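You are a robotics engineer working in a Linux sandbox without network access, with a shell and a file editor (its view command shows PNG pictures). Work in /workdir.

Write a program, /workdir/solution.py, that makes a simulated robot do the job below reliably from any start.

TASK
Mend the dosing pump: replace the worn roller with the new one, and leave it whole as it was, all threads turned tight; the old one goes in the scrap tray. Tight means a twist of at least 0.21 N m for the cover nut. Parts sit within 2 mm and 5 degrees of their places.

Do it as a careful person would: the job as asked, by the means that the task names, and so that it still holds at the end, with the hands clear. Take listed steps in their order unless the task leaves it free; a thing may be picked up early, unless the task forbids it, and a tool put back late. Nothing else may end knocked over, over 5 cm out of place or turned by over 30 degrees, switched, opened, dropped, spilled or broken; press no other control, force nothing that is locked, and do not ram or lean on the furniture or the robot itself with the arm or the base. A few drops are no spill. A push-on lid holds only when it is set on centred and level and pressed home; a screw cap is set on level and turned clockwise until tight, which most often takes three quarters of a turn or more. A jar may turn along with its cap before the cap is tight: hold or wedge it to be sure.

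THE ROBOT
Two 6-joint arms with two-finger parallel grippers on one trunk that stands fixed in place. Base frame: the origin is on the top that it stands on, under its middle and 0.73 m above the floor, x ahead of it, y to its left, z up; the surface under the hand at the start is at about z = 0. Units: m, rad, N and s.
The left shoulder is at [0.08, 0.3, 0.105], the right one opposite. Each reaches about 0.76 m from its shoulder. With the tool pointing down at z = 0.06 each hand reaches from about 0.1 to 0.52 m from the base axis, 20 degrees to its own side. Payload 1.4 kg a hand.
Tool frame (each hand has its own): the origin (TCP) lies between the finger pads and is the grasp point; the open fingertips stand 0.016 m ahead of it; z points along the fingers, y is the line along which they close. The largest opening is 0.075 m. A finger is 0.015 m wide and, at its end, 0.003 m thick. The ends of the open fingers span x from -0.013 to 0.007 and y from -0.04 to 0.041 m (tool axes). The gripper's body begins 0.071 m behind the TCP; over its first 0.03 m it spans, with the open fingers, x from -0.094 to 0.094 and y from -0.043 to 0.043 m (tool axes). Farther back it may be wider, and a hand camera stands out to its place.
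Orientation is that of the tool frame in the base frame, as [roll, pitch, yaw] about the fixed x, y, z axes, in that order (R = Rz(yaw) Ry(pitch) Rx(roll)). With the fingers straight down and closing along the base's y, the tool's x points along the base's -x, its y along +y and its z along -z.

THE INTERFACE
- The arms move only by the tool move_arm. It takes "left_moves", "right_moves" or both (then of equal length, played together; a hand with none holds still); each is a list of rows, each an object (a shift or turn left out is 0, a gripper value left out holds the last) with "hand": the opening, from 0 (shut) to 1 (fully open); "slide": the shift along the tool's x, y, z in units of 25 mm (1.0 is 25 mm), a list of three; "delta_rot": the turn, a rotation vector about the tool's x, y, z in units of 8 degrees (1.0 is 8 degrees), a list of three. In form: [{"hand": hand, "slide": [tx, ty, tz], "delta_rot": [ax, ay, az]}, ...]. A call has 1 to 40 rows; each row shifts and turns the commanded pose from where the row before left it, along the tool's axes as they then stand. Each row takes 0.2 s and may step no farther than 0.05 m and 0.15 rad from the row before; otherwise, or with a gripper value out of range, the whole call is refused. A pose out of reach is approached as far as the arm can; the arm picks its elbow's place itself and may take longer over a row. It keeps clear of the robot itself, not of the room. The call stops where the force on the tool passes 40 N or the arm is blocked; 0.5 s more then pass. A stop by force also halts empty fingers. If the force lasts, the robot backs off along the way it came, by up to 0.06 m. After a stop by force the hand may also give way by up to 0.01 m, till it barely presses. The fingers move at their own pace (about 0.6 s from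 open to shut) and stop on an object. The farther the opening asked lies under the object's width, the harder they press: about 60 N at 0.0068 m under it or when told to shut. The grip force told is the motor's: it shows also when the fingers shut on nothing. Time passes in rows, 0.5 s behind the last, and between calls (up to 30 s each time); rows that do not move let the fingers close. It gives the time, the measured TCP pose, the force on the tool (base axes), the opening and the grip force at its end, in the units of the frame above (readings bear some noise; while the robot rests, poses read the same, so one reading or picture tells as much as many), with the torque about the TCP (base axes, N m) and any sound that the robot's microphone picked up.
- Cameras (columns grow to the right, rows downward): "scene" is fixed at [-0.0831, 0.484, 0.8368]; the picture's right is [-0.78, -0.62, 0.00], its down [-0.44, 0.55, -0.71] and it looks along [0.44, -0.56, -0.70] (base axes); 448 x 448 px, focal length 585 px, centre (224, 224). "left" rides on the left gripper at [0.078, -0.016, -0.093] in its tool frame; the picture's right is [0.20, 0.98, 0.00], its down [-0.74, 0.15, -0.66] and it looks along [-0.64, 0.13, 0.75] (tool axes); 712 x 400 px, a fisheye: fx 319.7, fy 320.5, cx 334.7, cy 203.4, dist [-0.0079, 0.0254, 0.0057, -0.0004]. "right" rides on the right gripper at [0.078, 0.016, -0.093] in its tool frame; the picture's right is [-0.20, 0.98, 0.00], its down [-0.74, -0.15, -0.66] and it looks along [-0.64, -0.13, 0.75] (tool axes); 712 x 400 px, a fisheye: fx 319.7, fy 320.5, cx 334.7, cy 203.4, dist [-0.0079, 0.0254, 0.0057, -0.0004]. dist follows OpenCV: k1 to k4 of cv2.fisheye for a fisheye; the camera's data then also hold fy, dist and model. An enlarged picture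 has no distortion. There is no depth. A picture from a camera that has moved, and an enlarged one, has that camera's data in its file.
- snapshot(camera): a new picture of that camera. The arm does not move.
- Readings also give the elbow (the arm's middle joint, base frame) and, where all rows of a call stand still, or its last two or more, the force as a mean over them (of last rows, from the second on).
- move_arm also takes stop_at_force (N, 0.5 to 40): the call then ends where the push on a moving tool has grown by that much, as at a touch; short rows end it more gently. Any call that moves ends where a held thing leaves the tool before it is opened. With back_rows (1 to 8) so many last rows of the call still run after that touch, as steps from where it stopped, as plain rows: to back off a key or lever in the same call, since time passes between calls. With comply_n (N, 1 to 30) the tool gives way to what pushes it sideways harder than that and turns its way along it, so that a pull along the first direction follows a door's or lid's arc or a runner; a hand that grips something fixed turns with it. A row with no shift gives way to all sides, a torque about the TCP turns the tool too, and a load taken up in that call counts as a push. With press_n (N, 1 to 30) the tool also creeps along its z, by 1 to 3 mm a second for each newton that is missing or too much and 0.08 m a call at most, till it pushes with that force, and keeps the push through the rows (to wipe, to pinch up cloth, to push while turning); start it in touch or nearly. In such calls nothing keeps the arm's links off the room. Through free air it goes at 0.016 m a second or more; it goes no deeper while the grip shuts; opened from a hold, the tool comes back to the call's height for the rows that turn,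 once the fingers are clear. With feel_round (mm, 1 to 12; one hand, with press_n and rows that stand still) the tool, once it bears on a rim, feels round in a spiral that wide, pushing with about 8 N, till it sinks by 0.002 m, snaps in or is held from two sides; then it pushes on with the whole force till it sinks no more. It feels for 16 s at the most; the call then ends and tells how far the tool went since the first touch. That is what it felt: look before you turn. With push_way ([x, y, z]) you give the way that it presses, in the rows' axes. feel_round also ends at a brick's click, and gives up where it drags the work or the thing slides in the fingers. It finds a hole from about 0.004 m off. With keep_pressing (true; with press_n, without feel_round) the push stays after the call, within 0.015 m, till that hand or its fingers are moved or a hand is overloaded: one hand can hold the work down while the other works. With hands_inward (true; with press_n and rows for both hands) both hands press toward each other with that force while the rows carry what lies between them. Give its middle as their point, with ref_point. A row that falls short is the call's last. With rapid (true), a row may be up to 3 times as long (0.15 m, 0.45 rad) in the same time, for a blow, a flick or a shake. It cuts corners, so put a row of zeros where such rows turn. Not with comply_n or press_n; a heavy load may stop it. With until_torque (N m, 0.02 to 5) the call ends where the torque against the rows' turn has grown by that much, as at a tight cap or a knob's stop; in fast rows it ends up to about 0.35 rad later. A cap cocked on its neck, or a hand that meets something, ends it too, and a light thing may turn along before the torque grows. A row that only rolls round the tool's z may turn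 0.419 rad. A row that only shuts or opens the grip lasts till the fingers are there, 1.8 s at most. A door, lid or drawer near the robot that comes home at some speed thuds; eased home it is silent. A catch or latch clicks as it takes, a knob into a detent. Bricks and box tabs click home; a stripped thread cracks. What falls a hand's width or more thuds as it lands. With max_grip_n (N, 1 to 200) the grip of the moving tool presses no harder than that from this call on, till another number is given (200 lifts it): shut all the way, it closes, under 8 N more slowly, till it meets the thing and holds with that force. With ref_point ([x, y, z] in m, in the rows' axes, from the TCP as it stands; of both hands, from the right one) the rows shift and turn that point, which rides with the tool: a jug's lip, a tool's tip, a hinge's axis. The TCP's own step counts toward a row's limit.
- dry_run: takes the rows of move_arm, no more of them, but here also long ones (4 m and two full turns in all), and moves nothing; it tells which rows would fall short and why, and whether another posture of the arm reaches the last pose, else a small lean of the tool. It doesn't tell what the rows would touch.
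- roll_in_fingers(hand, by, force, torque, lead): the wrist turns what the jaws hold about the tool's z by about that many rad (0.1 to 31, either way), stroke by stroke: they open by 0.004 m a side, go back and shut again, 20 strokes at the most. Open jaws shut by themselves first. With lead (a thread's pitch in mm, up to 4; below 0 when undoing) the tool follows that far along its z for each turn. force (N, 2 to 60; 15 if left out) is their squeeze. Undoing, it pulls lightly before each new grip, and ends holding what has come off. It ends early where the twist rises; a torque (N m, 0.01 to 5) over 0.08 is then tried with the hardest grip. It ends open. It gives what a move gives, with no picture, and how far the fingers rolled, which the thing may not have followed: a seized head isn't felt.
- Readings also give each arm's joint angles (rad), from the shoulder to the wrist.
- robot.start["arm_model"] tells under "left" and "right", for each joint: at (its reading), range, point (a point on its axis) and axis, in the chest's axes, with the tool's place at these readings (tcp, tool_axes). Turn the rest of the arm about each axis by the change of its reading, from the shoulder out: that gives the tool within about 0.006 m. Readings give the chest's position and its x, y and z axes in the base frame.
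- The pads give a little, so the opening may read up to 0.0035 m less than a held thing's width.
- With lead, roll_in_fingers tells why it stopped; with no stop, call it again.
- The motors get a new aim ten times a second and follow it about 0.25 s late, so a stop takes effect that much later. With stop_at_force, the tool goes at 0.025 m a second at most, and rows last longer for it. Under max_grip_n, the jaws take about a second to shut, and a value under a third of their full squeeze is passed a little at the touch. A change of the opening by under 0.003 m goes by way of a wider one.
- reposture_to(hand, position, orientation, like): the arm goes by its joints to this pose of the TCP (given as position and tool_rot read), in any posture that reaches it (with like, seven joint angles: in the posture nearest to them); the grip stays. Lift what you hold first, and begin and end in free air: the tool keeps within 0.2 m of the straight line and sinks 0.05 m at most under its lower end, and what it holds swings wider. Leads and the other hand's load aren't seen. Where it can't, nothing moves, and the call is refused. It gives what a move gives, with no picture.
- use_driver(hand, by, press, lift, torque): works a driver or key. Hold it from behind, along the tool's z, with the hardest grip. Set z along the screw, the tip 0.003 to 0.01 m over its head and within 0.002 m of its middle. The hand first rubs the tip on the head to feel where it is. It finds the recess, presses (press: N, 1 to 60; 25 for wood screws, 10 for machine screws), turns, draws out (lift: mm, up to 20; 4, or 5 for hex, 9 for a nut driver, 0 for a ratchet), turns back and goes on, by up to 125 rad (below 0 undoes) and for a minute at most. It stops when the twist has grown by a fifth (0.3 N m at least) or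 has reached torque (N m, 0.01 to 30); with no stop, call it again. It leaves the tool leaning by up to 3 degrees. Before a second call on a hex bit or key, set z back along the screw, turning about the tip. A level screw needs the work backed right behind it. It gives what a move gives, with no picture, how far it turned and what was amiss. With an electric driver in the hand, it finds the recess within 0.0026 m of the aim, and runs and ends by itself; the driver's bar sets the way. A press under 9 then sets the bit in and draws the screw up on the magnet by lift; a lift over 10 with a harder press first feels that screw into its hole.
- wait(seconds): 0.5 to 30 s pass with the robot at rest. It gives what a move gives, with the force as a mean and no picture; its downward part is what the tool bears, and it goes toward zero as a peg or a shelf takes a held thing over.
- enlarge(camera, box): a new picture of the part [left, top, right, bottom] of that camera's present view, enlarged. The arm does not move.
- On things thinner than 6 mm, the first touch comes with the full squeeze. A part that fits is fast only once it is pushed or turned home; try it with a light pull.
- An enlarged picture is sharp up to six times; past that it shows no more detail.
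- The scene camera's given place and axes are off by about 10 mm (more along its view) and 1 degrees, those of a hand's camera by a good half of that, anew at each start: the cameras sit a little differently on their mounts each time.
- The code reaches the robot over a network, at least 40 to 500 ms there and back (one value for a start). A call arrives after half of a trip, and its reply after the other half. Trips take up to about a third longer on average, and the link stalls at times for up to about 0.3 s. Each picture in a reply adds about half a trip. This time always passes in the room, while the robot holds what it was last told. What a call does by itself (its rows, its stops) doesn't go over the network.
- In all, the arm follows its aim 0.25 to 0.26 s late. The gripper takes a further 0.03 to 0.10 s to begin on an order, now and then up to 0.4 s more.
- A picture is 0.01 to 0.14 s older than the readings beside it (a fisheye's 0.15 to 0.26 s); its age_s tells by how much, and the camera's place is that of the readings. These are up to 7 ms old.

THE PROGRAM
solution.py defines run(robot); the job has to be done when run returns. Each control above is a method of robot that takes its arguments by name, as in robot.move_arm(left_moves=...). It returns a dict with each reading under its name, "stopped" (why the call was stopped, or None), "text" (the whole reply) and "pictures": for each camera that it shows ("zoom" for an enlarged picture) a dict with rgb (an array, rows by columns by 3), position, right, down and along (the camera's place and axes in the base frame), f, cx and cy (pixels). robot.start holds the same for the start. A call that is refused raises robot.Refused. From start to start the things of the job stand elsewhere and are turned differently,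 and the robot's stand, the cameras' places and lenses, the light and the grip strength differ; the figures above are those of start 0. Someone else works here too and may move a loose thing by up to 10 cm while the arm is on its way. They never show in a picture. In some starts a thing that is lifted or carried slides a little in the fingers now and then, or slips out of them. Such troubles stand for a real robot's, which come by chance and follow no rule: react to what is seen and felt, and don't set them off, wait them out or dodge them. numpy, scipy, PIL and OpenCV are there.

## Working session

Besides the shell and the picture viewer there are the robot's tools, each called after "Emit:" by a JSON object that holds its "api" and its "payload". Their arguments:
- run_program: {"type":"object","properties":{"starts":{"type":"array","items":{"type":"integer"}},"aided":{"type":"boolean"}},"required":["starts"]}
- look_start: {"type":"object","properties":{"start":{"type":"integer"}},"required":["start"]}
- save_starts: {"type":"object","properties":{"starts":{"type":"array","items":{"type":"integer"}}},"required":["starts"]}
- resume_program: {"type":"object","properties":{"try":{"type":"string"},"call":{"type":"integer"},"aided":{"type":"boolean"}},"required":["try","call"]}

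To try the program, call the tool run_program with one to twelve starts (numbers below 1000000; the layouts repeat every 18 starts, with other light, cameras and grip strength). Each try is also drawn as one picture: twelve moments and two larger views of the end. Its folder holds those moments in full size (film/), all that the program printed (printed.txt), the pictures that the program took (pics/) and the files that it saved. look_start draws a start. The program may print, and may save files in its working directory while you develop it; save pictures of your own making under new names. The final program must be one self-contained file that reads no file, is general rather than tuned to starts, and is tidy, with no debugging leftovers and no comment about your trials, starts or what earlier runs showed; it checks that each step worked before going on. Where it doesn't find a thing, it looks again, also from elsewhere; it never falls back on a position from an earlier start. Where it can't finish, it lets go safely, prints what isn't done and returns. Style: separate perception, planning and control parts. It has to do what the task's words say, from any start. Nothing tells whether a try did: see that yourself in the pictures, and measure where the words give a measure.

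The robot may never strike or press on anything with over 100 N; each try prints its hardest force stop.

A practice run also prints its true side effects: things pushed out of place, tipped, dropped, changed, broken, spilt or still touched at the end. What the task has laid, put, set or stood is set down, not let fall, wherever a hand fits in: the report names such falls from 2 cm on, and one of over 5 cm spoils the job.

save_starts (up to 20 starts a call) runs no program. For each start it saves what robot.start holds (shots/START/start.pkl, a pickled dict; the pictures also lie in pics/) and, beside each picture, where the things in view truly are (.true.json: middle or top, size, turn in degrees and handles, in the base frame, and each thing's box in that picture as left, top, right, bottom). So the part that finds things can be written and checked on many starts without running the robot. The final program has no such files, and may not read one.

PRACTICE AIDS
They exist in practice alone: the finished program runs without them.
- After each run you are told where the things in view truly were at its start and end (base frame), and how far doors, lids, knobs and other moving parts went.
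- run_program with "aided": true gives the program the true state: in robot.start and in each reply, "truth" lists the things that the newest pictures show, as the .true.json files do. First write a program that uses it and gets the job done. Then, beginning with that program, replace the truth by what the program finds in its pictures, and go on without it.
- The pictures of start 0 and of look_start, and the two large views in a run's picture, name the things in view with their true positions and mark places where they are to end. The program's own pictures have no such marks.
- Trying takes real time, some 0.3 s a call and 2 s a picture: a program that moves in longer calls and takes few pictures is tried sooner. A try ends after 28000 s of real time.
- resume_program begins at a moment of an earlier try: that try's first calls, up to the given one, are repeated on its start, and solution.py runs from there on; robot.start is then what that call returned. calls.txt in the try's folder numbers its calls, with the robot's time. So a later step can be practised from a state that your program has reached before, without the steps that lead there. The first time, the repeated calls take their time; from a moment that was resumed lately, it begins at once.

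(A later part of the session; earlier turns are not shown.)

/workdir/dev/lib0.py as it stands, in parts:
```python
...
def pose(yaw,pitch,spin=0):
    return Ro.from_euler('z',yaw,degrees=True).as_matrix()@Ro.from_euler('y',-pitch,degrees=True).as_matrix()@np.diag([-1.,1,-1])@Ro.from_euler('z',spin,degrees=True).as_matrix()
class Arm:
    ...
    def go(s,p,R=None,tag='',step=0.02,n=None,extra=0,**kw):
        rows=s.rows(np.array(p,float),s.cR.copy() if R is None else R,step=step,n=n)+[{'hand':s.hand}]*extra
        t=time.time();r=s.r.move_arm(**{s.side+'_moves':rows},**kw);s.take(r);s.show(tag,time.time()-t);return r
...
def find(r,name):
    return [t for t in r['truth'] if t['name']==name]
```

```bash
cd /workdir; cat > dev/mont.py <<'E'
import sys,numpy as np
from PIL import Image,ImageDraw
def mont(files,out,cols=2,w=None):
    ims=[Image.open(f).convert('RGB') if isinstance(f,str) else Image.fromarray(f) for f in files]
    if w: ims=[i.resize((w,int(i.height*w/i.width)),Image.LANCZOS) for i in ims]
    W=max(i.width for i in ims);rows=[ims[i:i+cols] for i in range(0,len(ims),cols)]
    H=[max(i.height for i in r) for r in rows]
    o=Image.new('RGB',(W*min(cols,len(ims)),sum(H)));y=0;k=0
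    for r,h in zip(rows,H):
        for j,i in enumerate(r):
            o.paste(i,(j*W,y))
            if isinstance(files[k],str): ImageDraw.Draw(o).text((j*W+3,y+3),files[k].split('/')[-1],fill=(255,255,0))
            k+=1
        y+=h
    o.save(out)
if __name__=='__main__':
    mont(sys.argv[3:],'/workdir/dev/a.png',int(sys.argv[1]),int(sys.argv[2]) or None)
E
python3 dev/mont.py 2 0 runs/003_start9/pics/05*.png
```

```text
(no output)
```

View /workdir/dev/a.png

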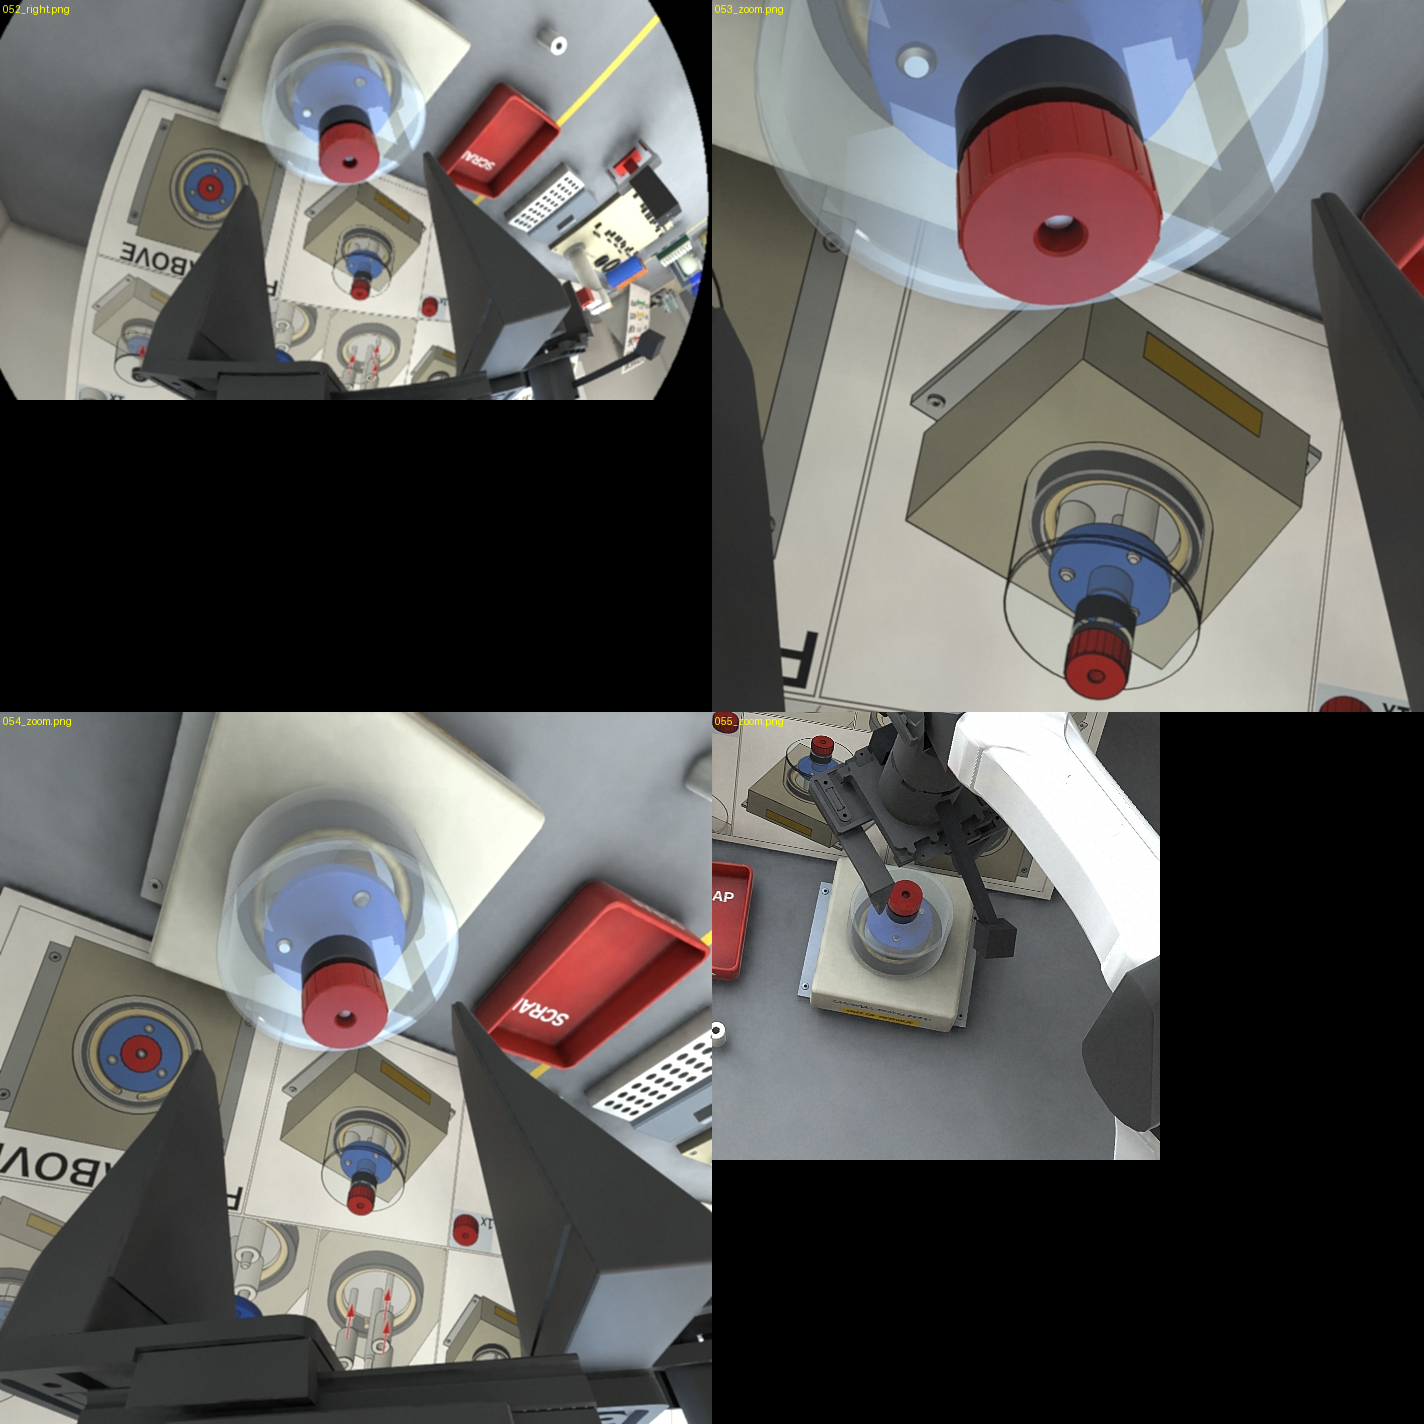

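```bash
cd /workdir; cat >> dev/lib0.py <<'E'
SHOTS=[]
def shot(a,box=None,tag='',cam=None):
    cam=cam or a.side
    r=a.r.snapshot(camera=cam) if box is None else a.r.enlarge(camera=cam,box=box)
    p=dict(r['pictures'][cam if box is None else 'zoom'])
    p.update(tag=tag,cam=cam,box=box,p=a.p.copy(),R=a.R.copy(),q=np.array(a.last[a.side+'_joint angles']),gap=a.last[a.side+'_finger_gap'],cp=a.cp.copy(),cR=a.cR.copy(),truth=r.get('truth'))
    SHOTS.append(p);return p
def dump(robot):
    pickle.dump({'start':robot.start,'shots':SHOTS},open('shots.pkl','wb'))
E
cat dev/lib0.py > solution.py; cat >> solution.py <<'E'
def run(robot):
    a=Arm(robot,'right')
    c=np.array(find(robot.start,'cover nut')[0]['centre']);c[2]=0
    sc=robot.start['pictures']['scene'];d=c+[0,0,0.05]-sc['position'];z=d@sc['along']
    u,v=sc['cx']+sc['f']*(d@sc['right'])/z,sc['cy']+sc['f']*(d@sc['down'])/z;h=0.13*sc['f']/z
    shot(a,[int(u-h),int(v-h),int(u+h),int(v+h)],'pump','scene')
    yaw=np.degrees(np.arctan2(c[1]+0.3,c[0]-0.06))
    a.go(a.cp+[-0.05,0,0.06],pose(0,20),tag='up')
    a.go([0.25,-0.27,0.1],pose(0,10),tag='table')
    for h in (1,0.7,0.4,0.2,0.0):
        a.hand=h;a.go(a.cp,extra=3,tag='hand');shot(a,[220,110,460,350],'fing')
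    shot(a,[0,0,712,400],'full')
    a.hand=1
    a.go([0.25,-0.27,0.19],pose(0,20),tag='table')
    rng=np.random.default_rng(1)
    for i in range(26):
        y=yaw+rng.uniform(-60,40) if i%3 else yaw
        pitch=rng.uniform(15,35); z=rng.uniform(0.165,0.21)
        R=pose(yaw,pitch)
        R=Ro.from_euler('z',y-yaw,degrees=True).as_matrix()@R if i%2 else R@Ro.from_euler('z',yaw-y,degrees=True).as_matrix()
        hd=-R[:,0].copy();hd[2]=0;hd/=np.linalg.norm(hd)
        p=c+[0,0,z]-hd*rng.uniform(0.04,0.11)+np.r_[rng.uniform(-.03,.03,2),0]
        a.go(p,R,tag='v%d'%i,extra=1);shot(a,[140,0,540,400],'view')
        if i%5==0: shot(a,None,'fish')
    dump(robot)
E
```

```text
(no output)
```

Emit:
{"api": "run_program", "payload": {"starts": [9,4], "aided": true}}

```text
start 9: the program ran to its end; ended at 83 s after 73 calls; force stops 0; side effects: none; picture: runs/004_start9/film.png
truly, at the start (base frame, m): roller middle [0.22, 0.081, 0.012], turned 32.0 degrees; roller middle [0.345, -0.077, 0.061], turned -90.0 degrees; rotor disc middle [0.335, -0.06, 0.082], turned -90.0 degrees; pump cover middle [0.335, -0.06, 0.077], turned -90.0 degrees; cover nut middle [0.335, -0.06, 0.117], turned -90.0 degrees; worn roller middle [0.315, -0.06, 0.061], turned -90.0 degrees; scrap top [0.329, 0.12, 0.004], turned -86.0 degrees; waste cup middle [0.465, 0.27, 0.028], turned -90.0 degrees; assay plate middle [0.355, 0.265, 0.009], turned -90.0 degrees; dye vial middle [0.468, 0.34, 0.031], turned -90.0 degrees; plate cover middle [0.365, 0.352, 0.011], turned -90.0 degrees; swing arm middle [0.405, 0.45, 0.12], turned to 0.0 degrees (shut 0.0, open 90.0); plate gripper middle [0.235, 0.335, 0.062], turned 90.0 degrees; scrap tray middle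 [0.329, 0.12, 0.014], turned -86.0 degrees; pump leaflet middle [0.515, 0.011, 0.133], turned -90.0 degrees; deck leaflet middle [0.594, 0.582, 0.133], turned -90.0 degrees
truly, at the end (base frame, m): roller middle [0.22, 0.081, 0.012], turned 32.0 degrees; roller middle [0.345, -0.077, 0.061], turned -90.0 degrees; rotor disc middle [0.335, -0.06, 0.082], turned -90.0 degrees; pump cover middle [0.335, -0.06, 0.077], turned -90.0 degrees; cover nut middle [0.335, -0.06, 0.117], turned -90.0 degrees; worn roller middle [0.315, -0.06, 0.061], turned -90.0 degrees; scrap top [0.329, 0.12, 0.004], turned -86.0 degrees; waste cup middle [0.465, 0.27, 0.028], turned -90.0 degrees; assay plate middle [0.355, 0.265, 0.009], turned -90.0 degrees; dye vial middle [0.468, 0.34, 0.031], turned -90.0 degrees; plate cover middle [0.365, 0.352, 0.011], turned -90.0 degrees; swing arm middle [0.405, 0.45, 0.12], turned to 0.0 degrees (shut 0.0, open 90.0); plate gripper middle [0.235, 0.335, 0.062], turned 90.0 degrees; scrap tray middle [0.329, 0.12, 0.014], turned -86.0 degrees; pump leaflet middle [0.515, 0.011, 0.133], turned -90.0 degrees; deck leaflet middle [0.594, 0.582, 0.133], turned -90.0 degrees
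truly, parts that move: swing arm turns from 0 (shut) to 90 (open) degrees: 0 at the start, 0 to 0 on the way, 0 at the end
.2, 2.4] T [-0.09, 0.02, -0.09] gap 0.0745 0.1  []
v10 t 45.0 rt 1.3 cmd [ 0.2971 -0.1584  0.2044] err mm [-1.4 -0.6 -2.2] deg [ 0.2 -0.1 -0.6] F [-2.6, -0.6, -3.2] T [0.03, -0.03, -0.03] gap 0.0745 0.1  []
v11 t 47.5 rt 1.0 cmd [ 0.2762 -0.0944  0.2026] err mm [-1.  -0.  -0.9] deg [ 0.2 -0.1  0.6] F [-0.6, -2.2, -2.0] T [0.02, -0.07, 0.07] gap 0.0745 0.2  []
v12 t 49.1 rt 0.7 cmd [ 0.2959 -0.0695  0.2084] err mm [-3.8 -3.  -3. ] deg [-0.6  0.7  0.4] F [-2.4, -1.9, -3.3] T [-0.04, 0.02, 0.05] gap 0.0745 0.0  []
v13 t 51.2 rt 0.9 cmd [ 0.2802 -0.075   0.1661] err mm [-0.1 -0.6  5.7] deg [ 0.4 -0.2  0.3] F [0.8, 0.1, 2.1] T [-0.02, 0.1, 0.02] gap 0.0745 0.0  []
v14 t 54.1 rt 1.1 cmd [ 0.29   -0.1297  0.176 ] err mm [2.1 2.8 1.3] deg [ 0.  -0.4 -0.4] F [1.8, 2.5, 0.4] T [0.04, -0.07, -0.1] gap 0.0745 0.2  []
v15 t 56.7 rt 1.2 cmd [ 0.2887 -0.1049  0.2021] err mm [-0.8 -0.9 -0.3] deg [-0.1 -0.6  0.7] F [-3.9, -1.0, -3.9] T [0.03, -0.07, 0.04] gap 0.0745 0.1  []
v16 t 58.8 rt 0.6 cmd [ 0.2952 -0.096   0.1828] err mm [-0.1 -0.7 -1.5] deg [-0.2  0.7 -0.6] F [0.4, -0.1, -1.1] T [0.0, -0.02, -0.02] gap 0.0745 0.0  []
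v17 t 62.3 rt 1.6 cmd [ 0.2544 -0.051   0.1821] err mm [-0.3 -1.4 -0.9] deg [0.3 0.4 0.6] F [-1.1, -3.6, -3.1] T [0.07, -0.01, 0.03] gap 0.0745 0.2  []
v18 t 65.4 rt 1.2 cmd [ 0.2526 -0.121   0.1934] err mm [-0.6  0.5  0.7] deg [-0.3  0.3 -0.4] F [1.0, 2.2, 1.7] T [-0.09, 0.03, -0.11] gap 0.0745 0.1  []
v19 t 68.3 rt 1.6 cmd [ 0.2514 -0.0753  0.1759] err mm [-1.2 -1.3 -1.2] deg [0.1 0.  0.3] F [-0.3, -4.2, -3.2] T [0.08, 0.03, 0.05] gap 0.0745 0.0  []
v20 t 71.6 rt 1.7 cmd [ 0.2967 -0.1073  0.1708] err mm [-3.3 -1.3 -1.8] deg [ 0.   0.  -0.3] F [-2.9, -0.5, -2.6] T [0.05, -0.06, -0.07] gap 0.0745 0.0  []
v21 t 73.9 rt 0.8 cmd [ 0.2742 -0.133   0.1914] err mm [ 0.7  0.  -5.9] deg [-0.9  0.3  0.6] F [-1.1, 0.0, -3.2] T [-0.02, -0.08, 0.04] gap 0.0745 0.0  []
v22 t 75.8 rt 0.8 cmd [ 0.2728 -0.0939  0.1699] err mm [-4.4 -3.2  0.4] deg [0.1 0.4 0.4] F [-1.2, -2.8, -1.6] T [-0.01, 0.05, 0.08] gap 0.0745 0.1  []
v23 t 77.7 rt 0.7 cmd [ 0.2604 -0.0647  0.2087] err mm [-1.3 -1.7 -0.8] deg [0.4 0.2 0.5] F [-0.6, -4.2, -4.2] T [0.09, -0.02, 0.12] gap 0.0745 0.0  []
v24 t 80.1 rt 1.0 cmd [ 0.2685 -0.1434  0.2063] err mm [1.  0.6 0.3] deg [-0.3 -0.1 -0.5] F [2.4, 2.7, 2.8] T [-0.02, 0.0, -0.05] gap 0.0745 0.1  []
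v25 t 82.0 rt 0.7 cmd [ 0.2868 -0.11    0.171 ] err mm [-3.8 -3.2 -1.4] deg [-0.2  0.6  0.5] F [-1.0, -2.4, -3.4] T [0.07, 0.05, 0.05] gap 0.0745 0.1  []

start 4: the program ran to its end; ended at 106 s after 73 calls; force stops 0; side effects: none; picture: runs/004_start4/film.png
truly, at the start (base frame, m): roller middle [0.252, 0.011, 0.012], turned 112.0 degrees; roller middle [0.295, -0.127, 0.061], turned -90.0 degrees; roller middle [0.295, -0.093, 0.061], turned -90.0 degrees; rotor disc middle [0.285, -0.11, 0.082], turned -90.0 degrees; pump cover middle [0.285, -0.11, 0.077], turned -90.0 degrees; cover nut middle [0.285, -0.11, 0.117], turned -90.0 degrees; worn roller middle [0.265, -0.11, 0.061], turned -90.0 degrees; scrap top [0.156, 0.094, 0.004], turned 108.0 degrees; dye vial middle [0.418, 0.29, 0.031], turned -90.0 degrees; swing arm middle [0.355, 0.4, 0.12], turned to 0.0 degrees (shut 0.0, open 90.0); waste cup middle [0.415, 0.22, 0.028], turned -90.0 degrees; plate cover middle [0.315, 0.302, 0.011], turned -90.0 degrees; assay plate middle [0.305, 0.215, 0.009], turned -90.0 degrees; plate gripper middle [0.185, 0.285, 0.062], turned 90.0 degrees; pump leaflet middle [0.508, -0.073, 0.133], turned -79.0 degrees; deck leaflet middle [0.544, 0.532, 0.133], turned -90.0 degrees
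truly, at the end (base frame, m): roller middle [0.252, 0.011, 0.012], turned 112.0 degrees; roller middle [0.295, -0.127, 0.061], turned -90.0 degrees; roller middle [0.295, -0.093, 0.061], turned -90.0 degrees; rotor disc middle [0.285, -0.11, 0.082], turned -90.0 degrees; pump cover middle [0.285, -0.11, 0.077], turned -90.0 degrees; cover nut middle [0.285, -0.11, 0.117], turned -90.0 degrees; worn roller middle [0.265, -0.11, 0.061], turned -90.0 degrees; scrap top [0.156, 0.094, 0.004], turned 108.0 degrees; dye vial middle [0.418, 0.29, 0.031], turned -90.0 degrees; swing arm middle [0.355, 0.4, 0.12], turned to 0.0 degrees (shut 0.0, open 90.0); waste cup middle [0.415, 0.22, 0.028], turned -90.0 degrees; plate cover middle [0.315, 0.302, 0.011], turned -90.0 degrees; assay plate middle [0.305, 0.215, 0.009], turned -90.0 degrees; plate gripper middle [0.185, 0.285, 0.062], turned 90.0 degrees; deck leaflet middle [0.544, 0.532, 0.133], turned -90.0 degrees; pump leaflet middle [0.508, -0.073, 0.133], turned -79.0 degrees
truly, parts that move: swing arm turns from 0 (shut) to 90 (open) degrees: 0 at the start, 0 to 0 on the way, 0 at the end
, 1.8, 1.8] T [0.04, -0.05, -0.01] gap 0.0749 0.0  []
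v10 t 56.8 rt 1.1 cmd [ 0.246  -0.208   0.2044] err mm [ 8.8 -1.5 -2.4] deg [-0.1 -0.1  2. ] F [-1.4, 0.4, -3.3] T [0.0, -0.04, -0.08] gap 0.0749 0.1  []
v11 t 60.3 rt 1.2 cmd [ 0.2255 -0.1437  0.2026] err mm [ 3.8 -3.4 -2.6] deg [-0.1  0.5  2.9] F [-1.3, -2.4, -2.6] T [0.03, -0.01, 0.08] gap 0.0749 0.1  []
v12 t 62.7 rt 0.9 cmd [ 0.2453 -0.1189  0.2084] err mm [ 1.6 -4.5 -2.8] deg [-0.3  0.6  2.8] F [-0.7, -2.0, -2.1] T [-0.1, 0.03, 0.03] gap 0.0749 0.0  []
v13 t 65.4 rt 0.9 cmd [ 0.2296 -0.1237  0.1661] err mm [ 5.4 -2.9  2.5] deg [0.4 0.  2.6] F [1.5, -1.2, 0.7] T [0.03, 0.03, 0.09] gap 0.0749 0.1  []
v14 t 69.0 rt 1.3 cmd [ 0.2385 -0.1793  0.176 ] err mm [11.   0.6  1.8] deg [ 0.3 -0.8  1.9] F [1.2, 2.7, 2.9] T [0.05, -0.05, -0.09] gap 0.0749 0.2  []
v15 t 72.2 rt 1.1 cmd [ 0.2381 -0.1542  0.2021] err mm [ 7.2 -2.  -1.6] deg [ 0.3 -0.3  2.6] F [-3.8, -2.2, -5.3] T [0.05, -0.04, -0.03] gap 0.0749 0.1  []
v16 t 75.2 rt 0.9 cmd [ 0.2447 -0.1456  0.1828] err mm [ 6.2 -0.9 -1.2] deg [0.1 0.9 1.9] F [2.8, 1.9, 2.7] T [0.01, 0.11, -0.05] gap 0.0749 0.0  []
v17 t 79.4 rt 2.0 cmd [ 0.2046 -0.0996  0.1821] err mm [ 4.6 -3.9 -1.5] deg [0.5 0.1 2.8] F [-0.3, -3.9, -3.9] T [0.04, 0.03, 0.04] gap 0.0749 0.1  []
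v18 t 83.2 rt 1.4 cmd [ 0.2016 -0.1698  0.1934] err mm [ 7.9 -3.6  0.3] deg [-0.1  0.1  2.1] F [1.4, 2.2, 3.2] T [-0.05, 0.06, -0.01] gap 0.0749 0.1  []
v19 t 86.7 rt 1.3 cmd [ 0.2014 -0.1243  0.1759] err mm [ 5.4 -3.  -2.3] deg [0.3 0.  2.6] F [0.1, -0.4, -0.2] T [0.03, 0.02, 0.0] gap 0.0749 0.1  []
v20 t 90.5 rt 1.4 cmd [ 0.2458 -0.1568  0.1708] err mm [ 6.  -2.6 -2.3] deg [-0.  -0.2  1.9] F [-2.2, -1.1, -3.1] T [-0.02, -0.04, -0.07] gap 0.0749 0.1  []
v21 t 93.7 rt 0.9 cmd [ 0.2231 -0.1818  0.1914] err mm [ 9.4 -2.4 -5.1] deg [-0.6 -0.   2.9] F [-0.7, 1.1, -2.8] T [-0.04, -0.08, 0.04] gap 0.0749 0.0  []
v22 t 96.3 rt 0.8 cmd [ 0.2224 -0.1431  0.1699] err mm [ 6.  -2.5  2.6] deg [ 0.5 -0.1  2.6] F [0.4, -2.4, 2.6] T [0.0, 0.07, 0.07] gap 0.0749 0.2  []
v23 t 98.9 rt 1.2 cmd [ 0.2101 -0.1132  0.2087] err mm [ 5.4 -2.6 -2. ] deg [ 0.6 -0.   2.7] F [2.6, -2.2, -1.2] T [0.1, -0.02, 0.13] gap 0.0749 0.0  []
v24 t 102.1 rt 1.0 cmd [ 0.2176 -0.1923  0.2063] err mm [11.4 -0.8  0.9] deg [ 0.2 -0.3  2.1] F [2.3, 1.1, 1.1] T [0.02, -0.05, -0.04] gap 0.0749 0.1  []
v25 t 104.6 rt 0.8 cmd [ 0.2362 -0.1589  0.171 ] err mm [ 4.1 -3.3  0.5] deg [0.  0.4 3. ] F [-0.5, -1.8, -0.7] T [-0.02, 0.08, 0.05] gap 0.0749 0.1  []
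```

```bash
cd /workdir; head -12 runs/004_start4/printed.txt | cut -c1-170; python3 - <<'E'
import pickle,sys
sys.path.insert(0,'dev')
from mont import mont
d=pickle.load(open('runs/004_start4/shots.pkl','rb'))['shots']
print([(i,s['tag'],round(s['f']),round(s['cx']),round(s['cy'])) for i,s in enumerate(d[:9])], d[6]['rgb'].shape)
mont([d[i]['rgb'] for i in (1,3,5,6,7,9)],'dev/a.png',3,520)
E
```

```text
up t 2.3 rt 1.2 cmd [ 0.3474 -0.2948  0.1803] err mm [-0.5 -0.3 -0.4] deg [0.4 0.9 0.2] F [3.1, -0.8, 3.2] T [0.02, 0.09, 0.02] gap 0.0749 0.0  []
table t 4.7 rt 1.7 cmd [ 0.25 -0.27  0.1 ] err mm [ 0.1 -0.7  1.2] deg [ 0.1  0.7 -0.2] F [0.2, 1.0, -1.2] T [-0.02, -0.01, -0.04] gap 0.0749 0.1  []
hand t 6.6 rt 1.2 cmd [ 0.25 -0.27  0.1 ] err mm [ 0.  -0.5  1.1] deg [-0.   0.7 -0.1] F [2.6, 0.4, 1.2] T [0.01, 0.02, -0.03] gap 0.0749 0.1  []
hand t 9.3 rt 1.3 cmd [ 0.25 -0.27  0.1 ] err mm [ 0.  -0.9  1. ] deg [ 0.1  0.7 -0.2] F [2.4, 0.8, 0.5] T [0.02, 0.06, 0.03] gap 0.0528 0.1  []
hand t 12.1 rt 1.4 cmd [ 0.25 -0.27  0.1 ] err mm [-0.2 -0.3  1. ] deg [ 0.1  0.7 -0.1] F [2.3, 0.6, 1.7] T [-0.03, 0.05, 0.0] gap 0.0301 0.1  []
hand t 14.9 rt 1.6 cmd [ 0.25 -0.27  0.1 ] err mm [-0.2 -0.8  0.9] deg [ 0.1  0.7 -0.2] F [2.1, 0.6, 1.0] T [-0.01, 0.04, 0.01] gap 0.015 0.1  []
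hand t 17.8 rt 1.4 cmd [ 0.25 -0.27  0.1 ] err mm [-0.3 -0.7  0.8] deg [ 0.1  0.7 -0.2] F [2.1, -0.3, 0.3] T [0.04, 0.07, 0.04] gap 0.0 40.1  []
table t 21.3 rt 1.4 cmd [ 0.25 -0.27  0.19] err mm [ 0.8  0.8 -3.7] deg [0.4 0.4 0.2] F [1.9, -1.0, 0.3] T [0.07, 0.02, -0.01] gap 0.0749 0.1  []
v0 t 24.1 rt 1.4 cmd [ 0.2736 -0.1536  0.2078] err mm [-1.8 -3.8 -1.6] deg [-0.8  0.4 -0.8] F [-1.8, -1.5, -2.8] T [-0.01, 0.05, -0.02] gap 0.0749 0.0  []
v1 t 27.8 rt 1.0 cmd [ 0.1842 -0.1248  0.1834] err mm [2.5 2.8 2. ] deg [ 0.6 -0.1  0.4] F [2.0, 2.8, 1.9] T [0.04, 0.0, 0.06] gap 0.0749 0.0  []
v2 t 30.4 rt 0.9 cmd [ 0.2312 -0.1658  0.2005] err mm [-0.3 -0.9 -1.1] deg [ 0.  -0.6 -0.3] F [-2.1, -0.7, -2.7] T [0.0, -0.07, -0.05] gap 0.0749 0.1  []
v3 t 32.7 rt 0.9 cmd [ 0.2554 -0.1608  0.1742] err mm [-1.  -1.8  4.6] deg [-0.1 -0.5 -0.3] F [-1.3, 0.4, 1.8] T [-0.04, -0.02, -0.07] gap 0.0749 0.0  []
[(0, 'pump', 1789, 94, 134), (1, 'fing', 836, 338, 271), (2, 'fing', 836, 338, 271), (3, 'fing', 836, 338, 271), (4, 'fing', 836, 338, 271), (5, 'fing', 836, 338, 271), (6, 'full', 166, 356, 356), (7, 'view', 418, 343, 364), (8, 'fish', 320, 335, 203)] (712, 712, 3)
```

View /workdir/dev/a.png

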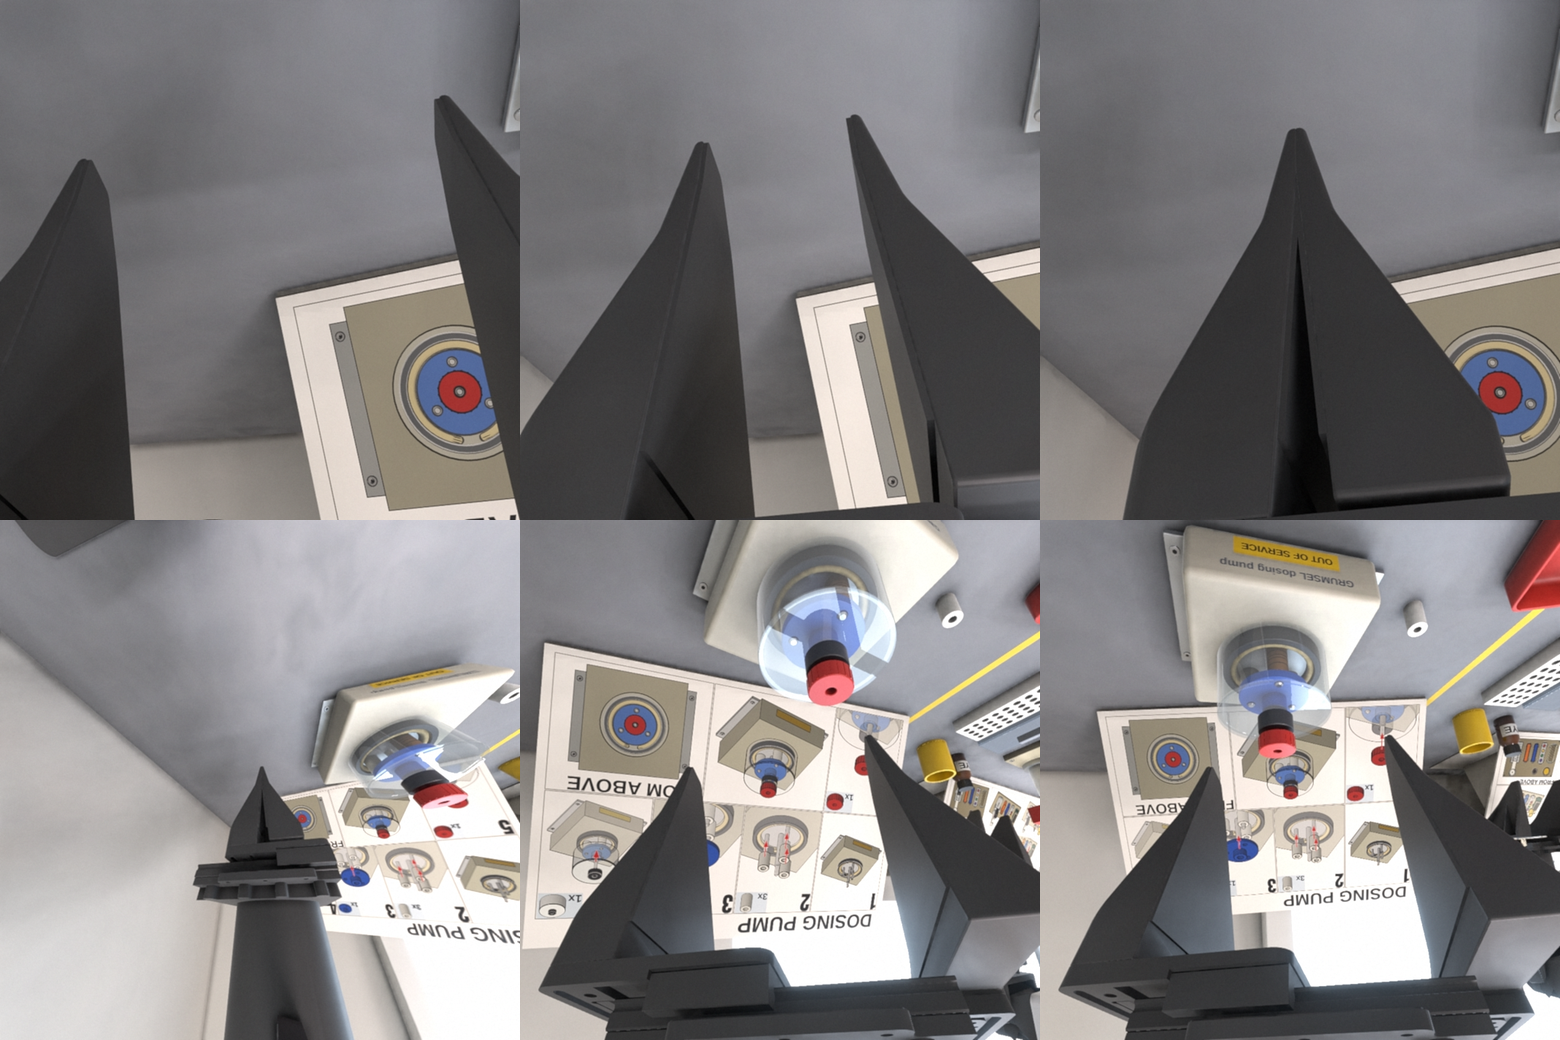

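```bash
cd /workdir; sed -n 13,19p runs/004_start4/printed.txt | cut -c1-250; python3 - <<'E'
import pickle,sys,cv2,numpy as np
sys.path.insert(0,'dev')
from mont import mont
np.set_printoptions(precision=4,suppress=True,linewidth=200)
s=pickle.load(open('runs/004_start9/shots.pkl','rb'))['shots'][0]
# orthographic top views at two heights
out=[]
for z in (0.045,0.003):
    g=np.arange(-0.11,0.11,0.0003);X,Y=np.meshgrid(-g,-g,indexing='ij')
    P=np.stack([X+0.335,Y-0.06,X*0+z],-1)-s['position']
    d=P@s['along'];u=s['cx']+s['f']*(P@s['right'])/d;v=s['cy']+s['f']*(P@s['down'])/d
    im=cv2.remap(s['rgb'],u.astype('f4'),v.astype('f4'),cv2.INTER_CUBIC)
    for k in range(-10,11):
        i=int(round((k*0.01+0.11)/0.0003));cv2.line(im,(i,0),(i,14 if k%5 else 30),(255,0,0));cv2.line(im,(0,i),(14 if k%5 else 30,i),(255,0,0))
    out.append(im)
mont(out,'dev/a.png',2)
E
```

```text
v4 t 35.5 rt 1.1 cmd [ 0.2061 -0.1636  0.2083] err mm [2.5 1.4 2.4] deg [ 0.3 -0.   0.5] F [1.9, 1.6, 2.3] T [0.05, -0.03, 0.03] gap 0.0749 0.0  []
v5 t 38.9 rt 1.5 cmd [ 0.2444 -0.0902  0.1882] err mm [-0.2 -0.8 -0.8] deg [0.2 0.1 0.5] F [-1.3, -4.5, -5.0] T [0.09, -0.03, 0.02] gap 0.0749 0.0  []
v6 t 43.1 rt 1.3 cmd [ 0.254  -0.14    0.2063] err mm [ 0.4 -0.6 -4.9] deg [-0.8  0.4 -0. ] F [0.0, 0.8, -2.8] T [-0.02, -0.06, -0.07] gap 0.0749 0.2  []
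v7 t 46.9 rt 1.4 cmd [ 0.1914 -0.0705  0.2034] err mm [ 2.  -4.  -1.3] deg [0.3 0.3 2.6] F [-0.1, -3.3, -2.8] T [0.05, 0.01, 0.04] gap 0.0749 0.1  []
v8 t 50.7 rt 1.6 cmd [ 0.2607 -0.1243  0.1989] err mm [ 3.6 -1.8 -0.6] deg [-0.5  0.1  2.3] F [-1.6, 0.4, -0.7] T [-0.07, -0.01, -0.01] gap 0.0749 0.1  []
v9 t 53.8 rt 1.2 cmd [ 0.193  -0.1972  0.1736] err mm [11.6 -1.5  3.4] deg [ 0.4 -0.8  2. ] F [1.7, 1.8, 1.8] T [0.04, -0.05, -0.01] gap 0.0749 0.0  []
v10 t 56.8 rt 1.1 cmd [ 0.246  -0.208   0.2044] err mm [ 8.8 -1.5 -2.4] deg [-0.1 -0.1  2. ] F [-1.4, 0.4, -3.3] T [0.0, -0.04, -0.08] gap 0.0749 0.1  []
```

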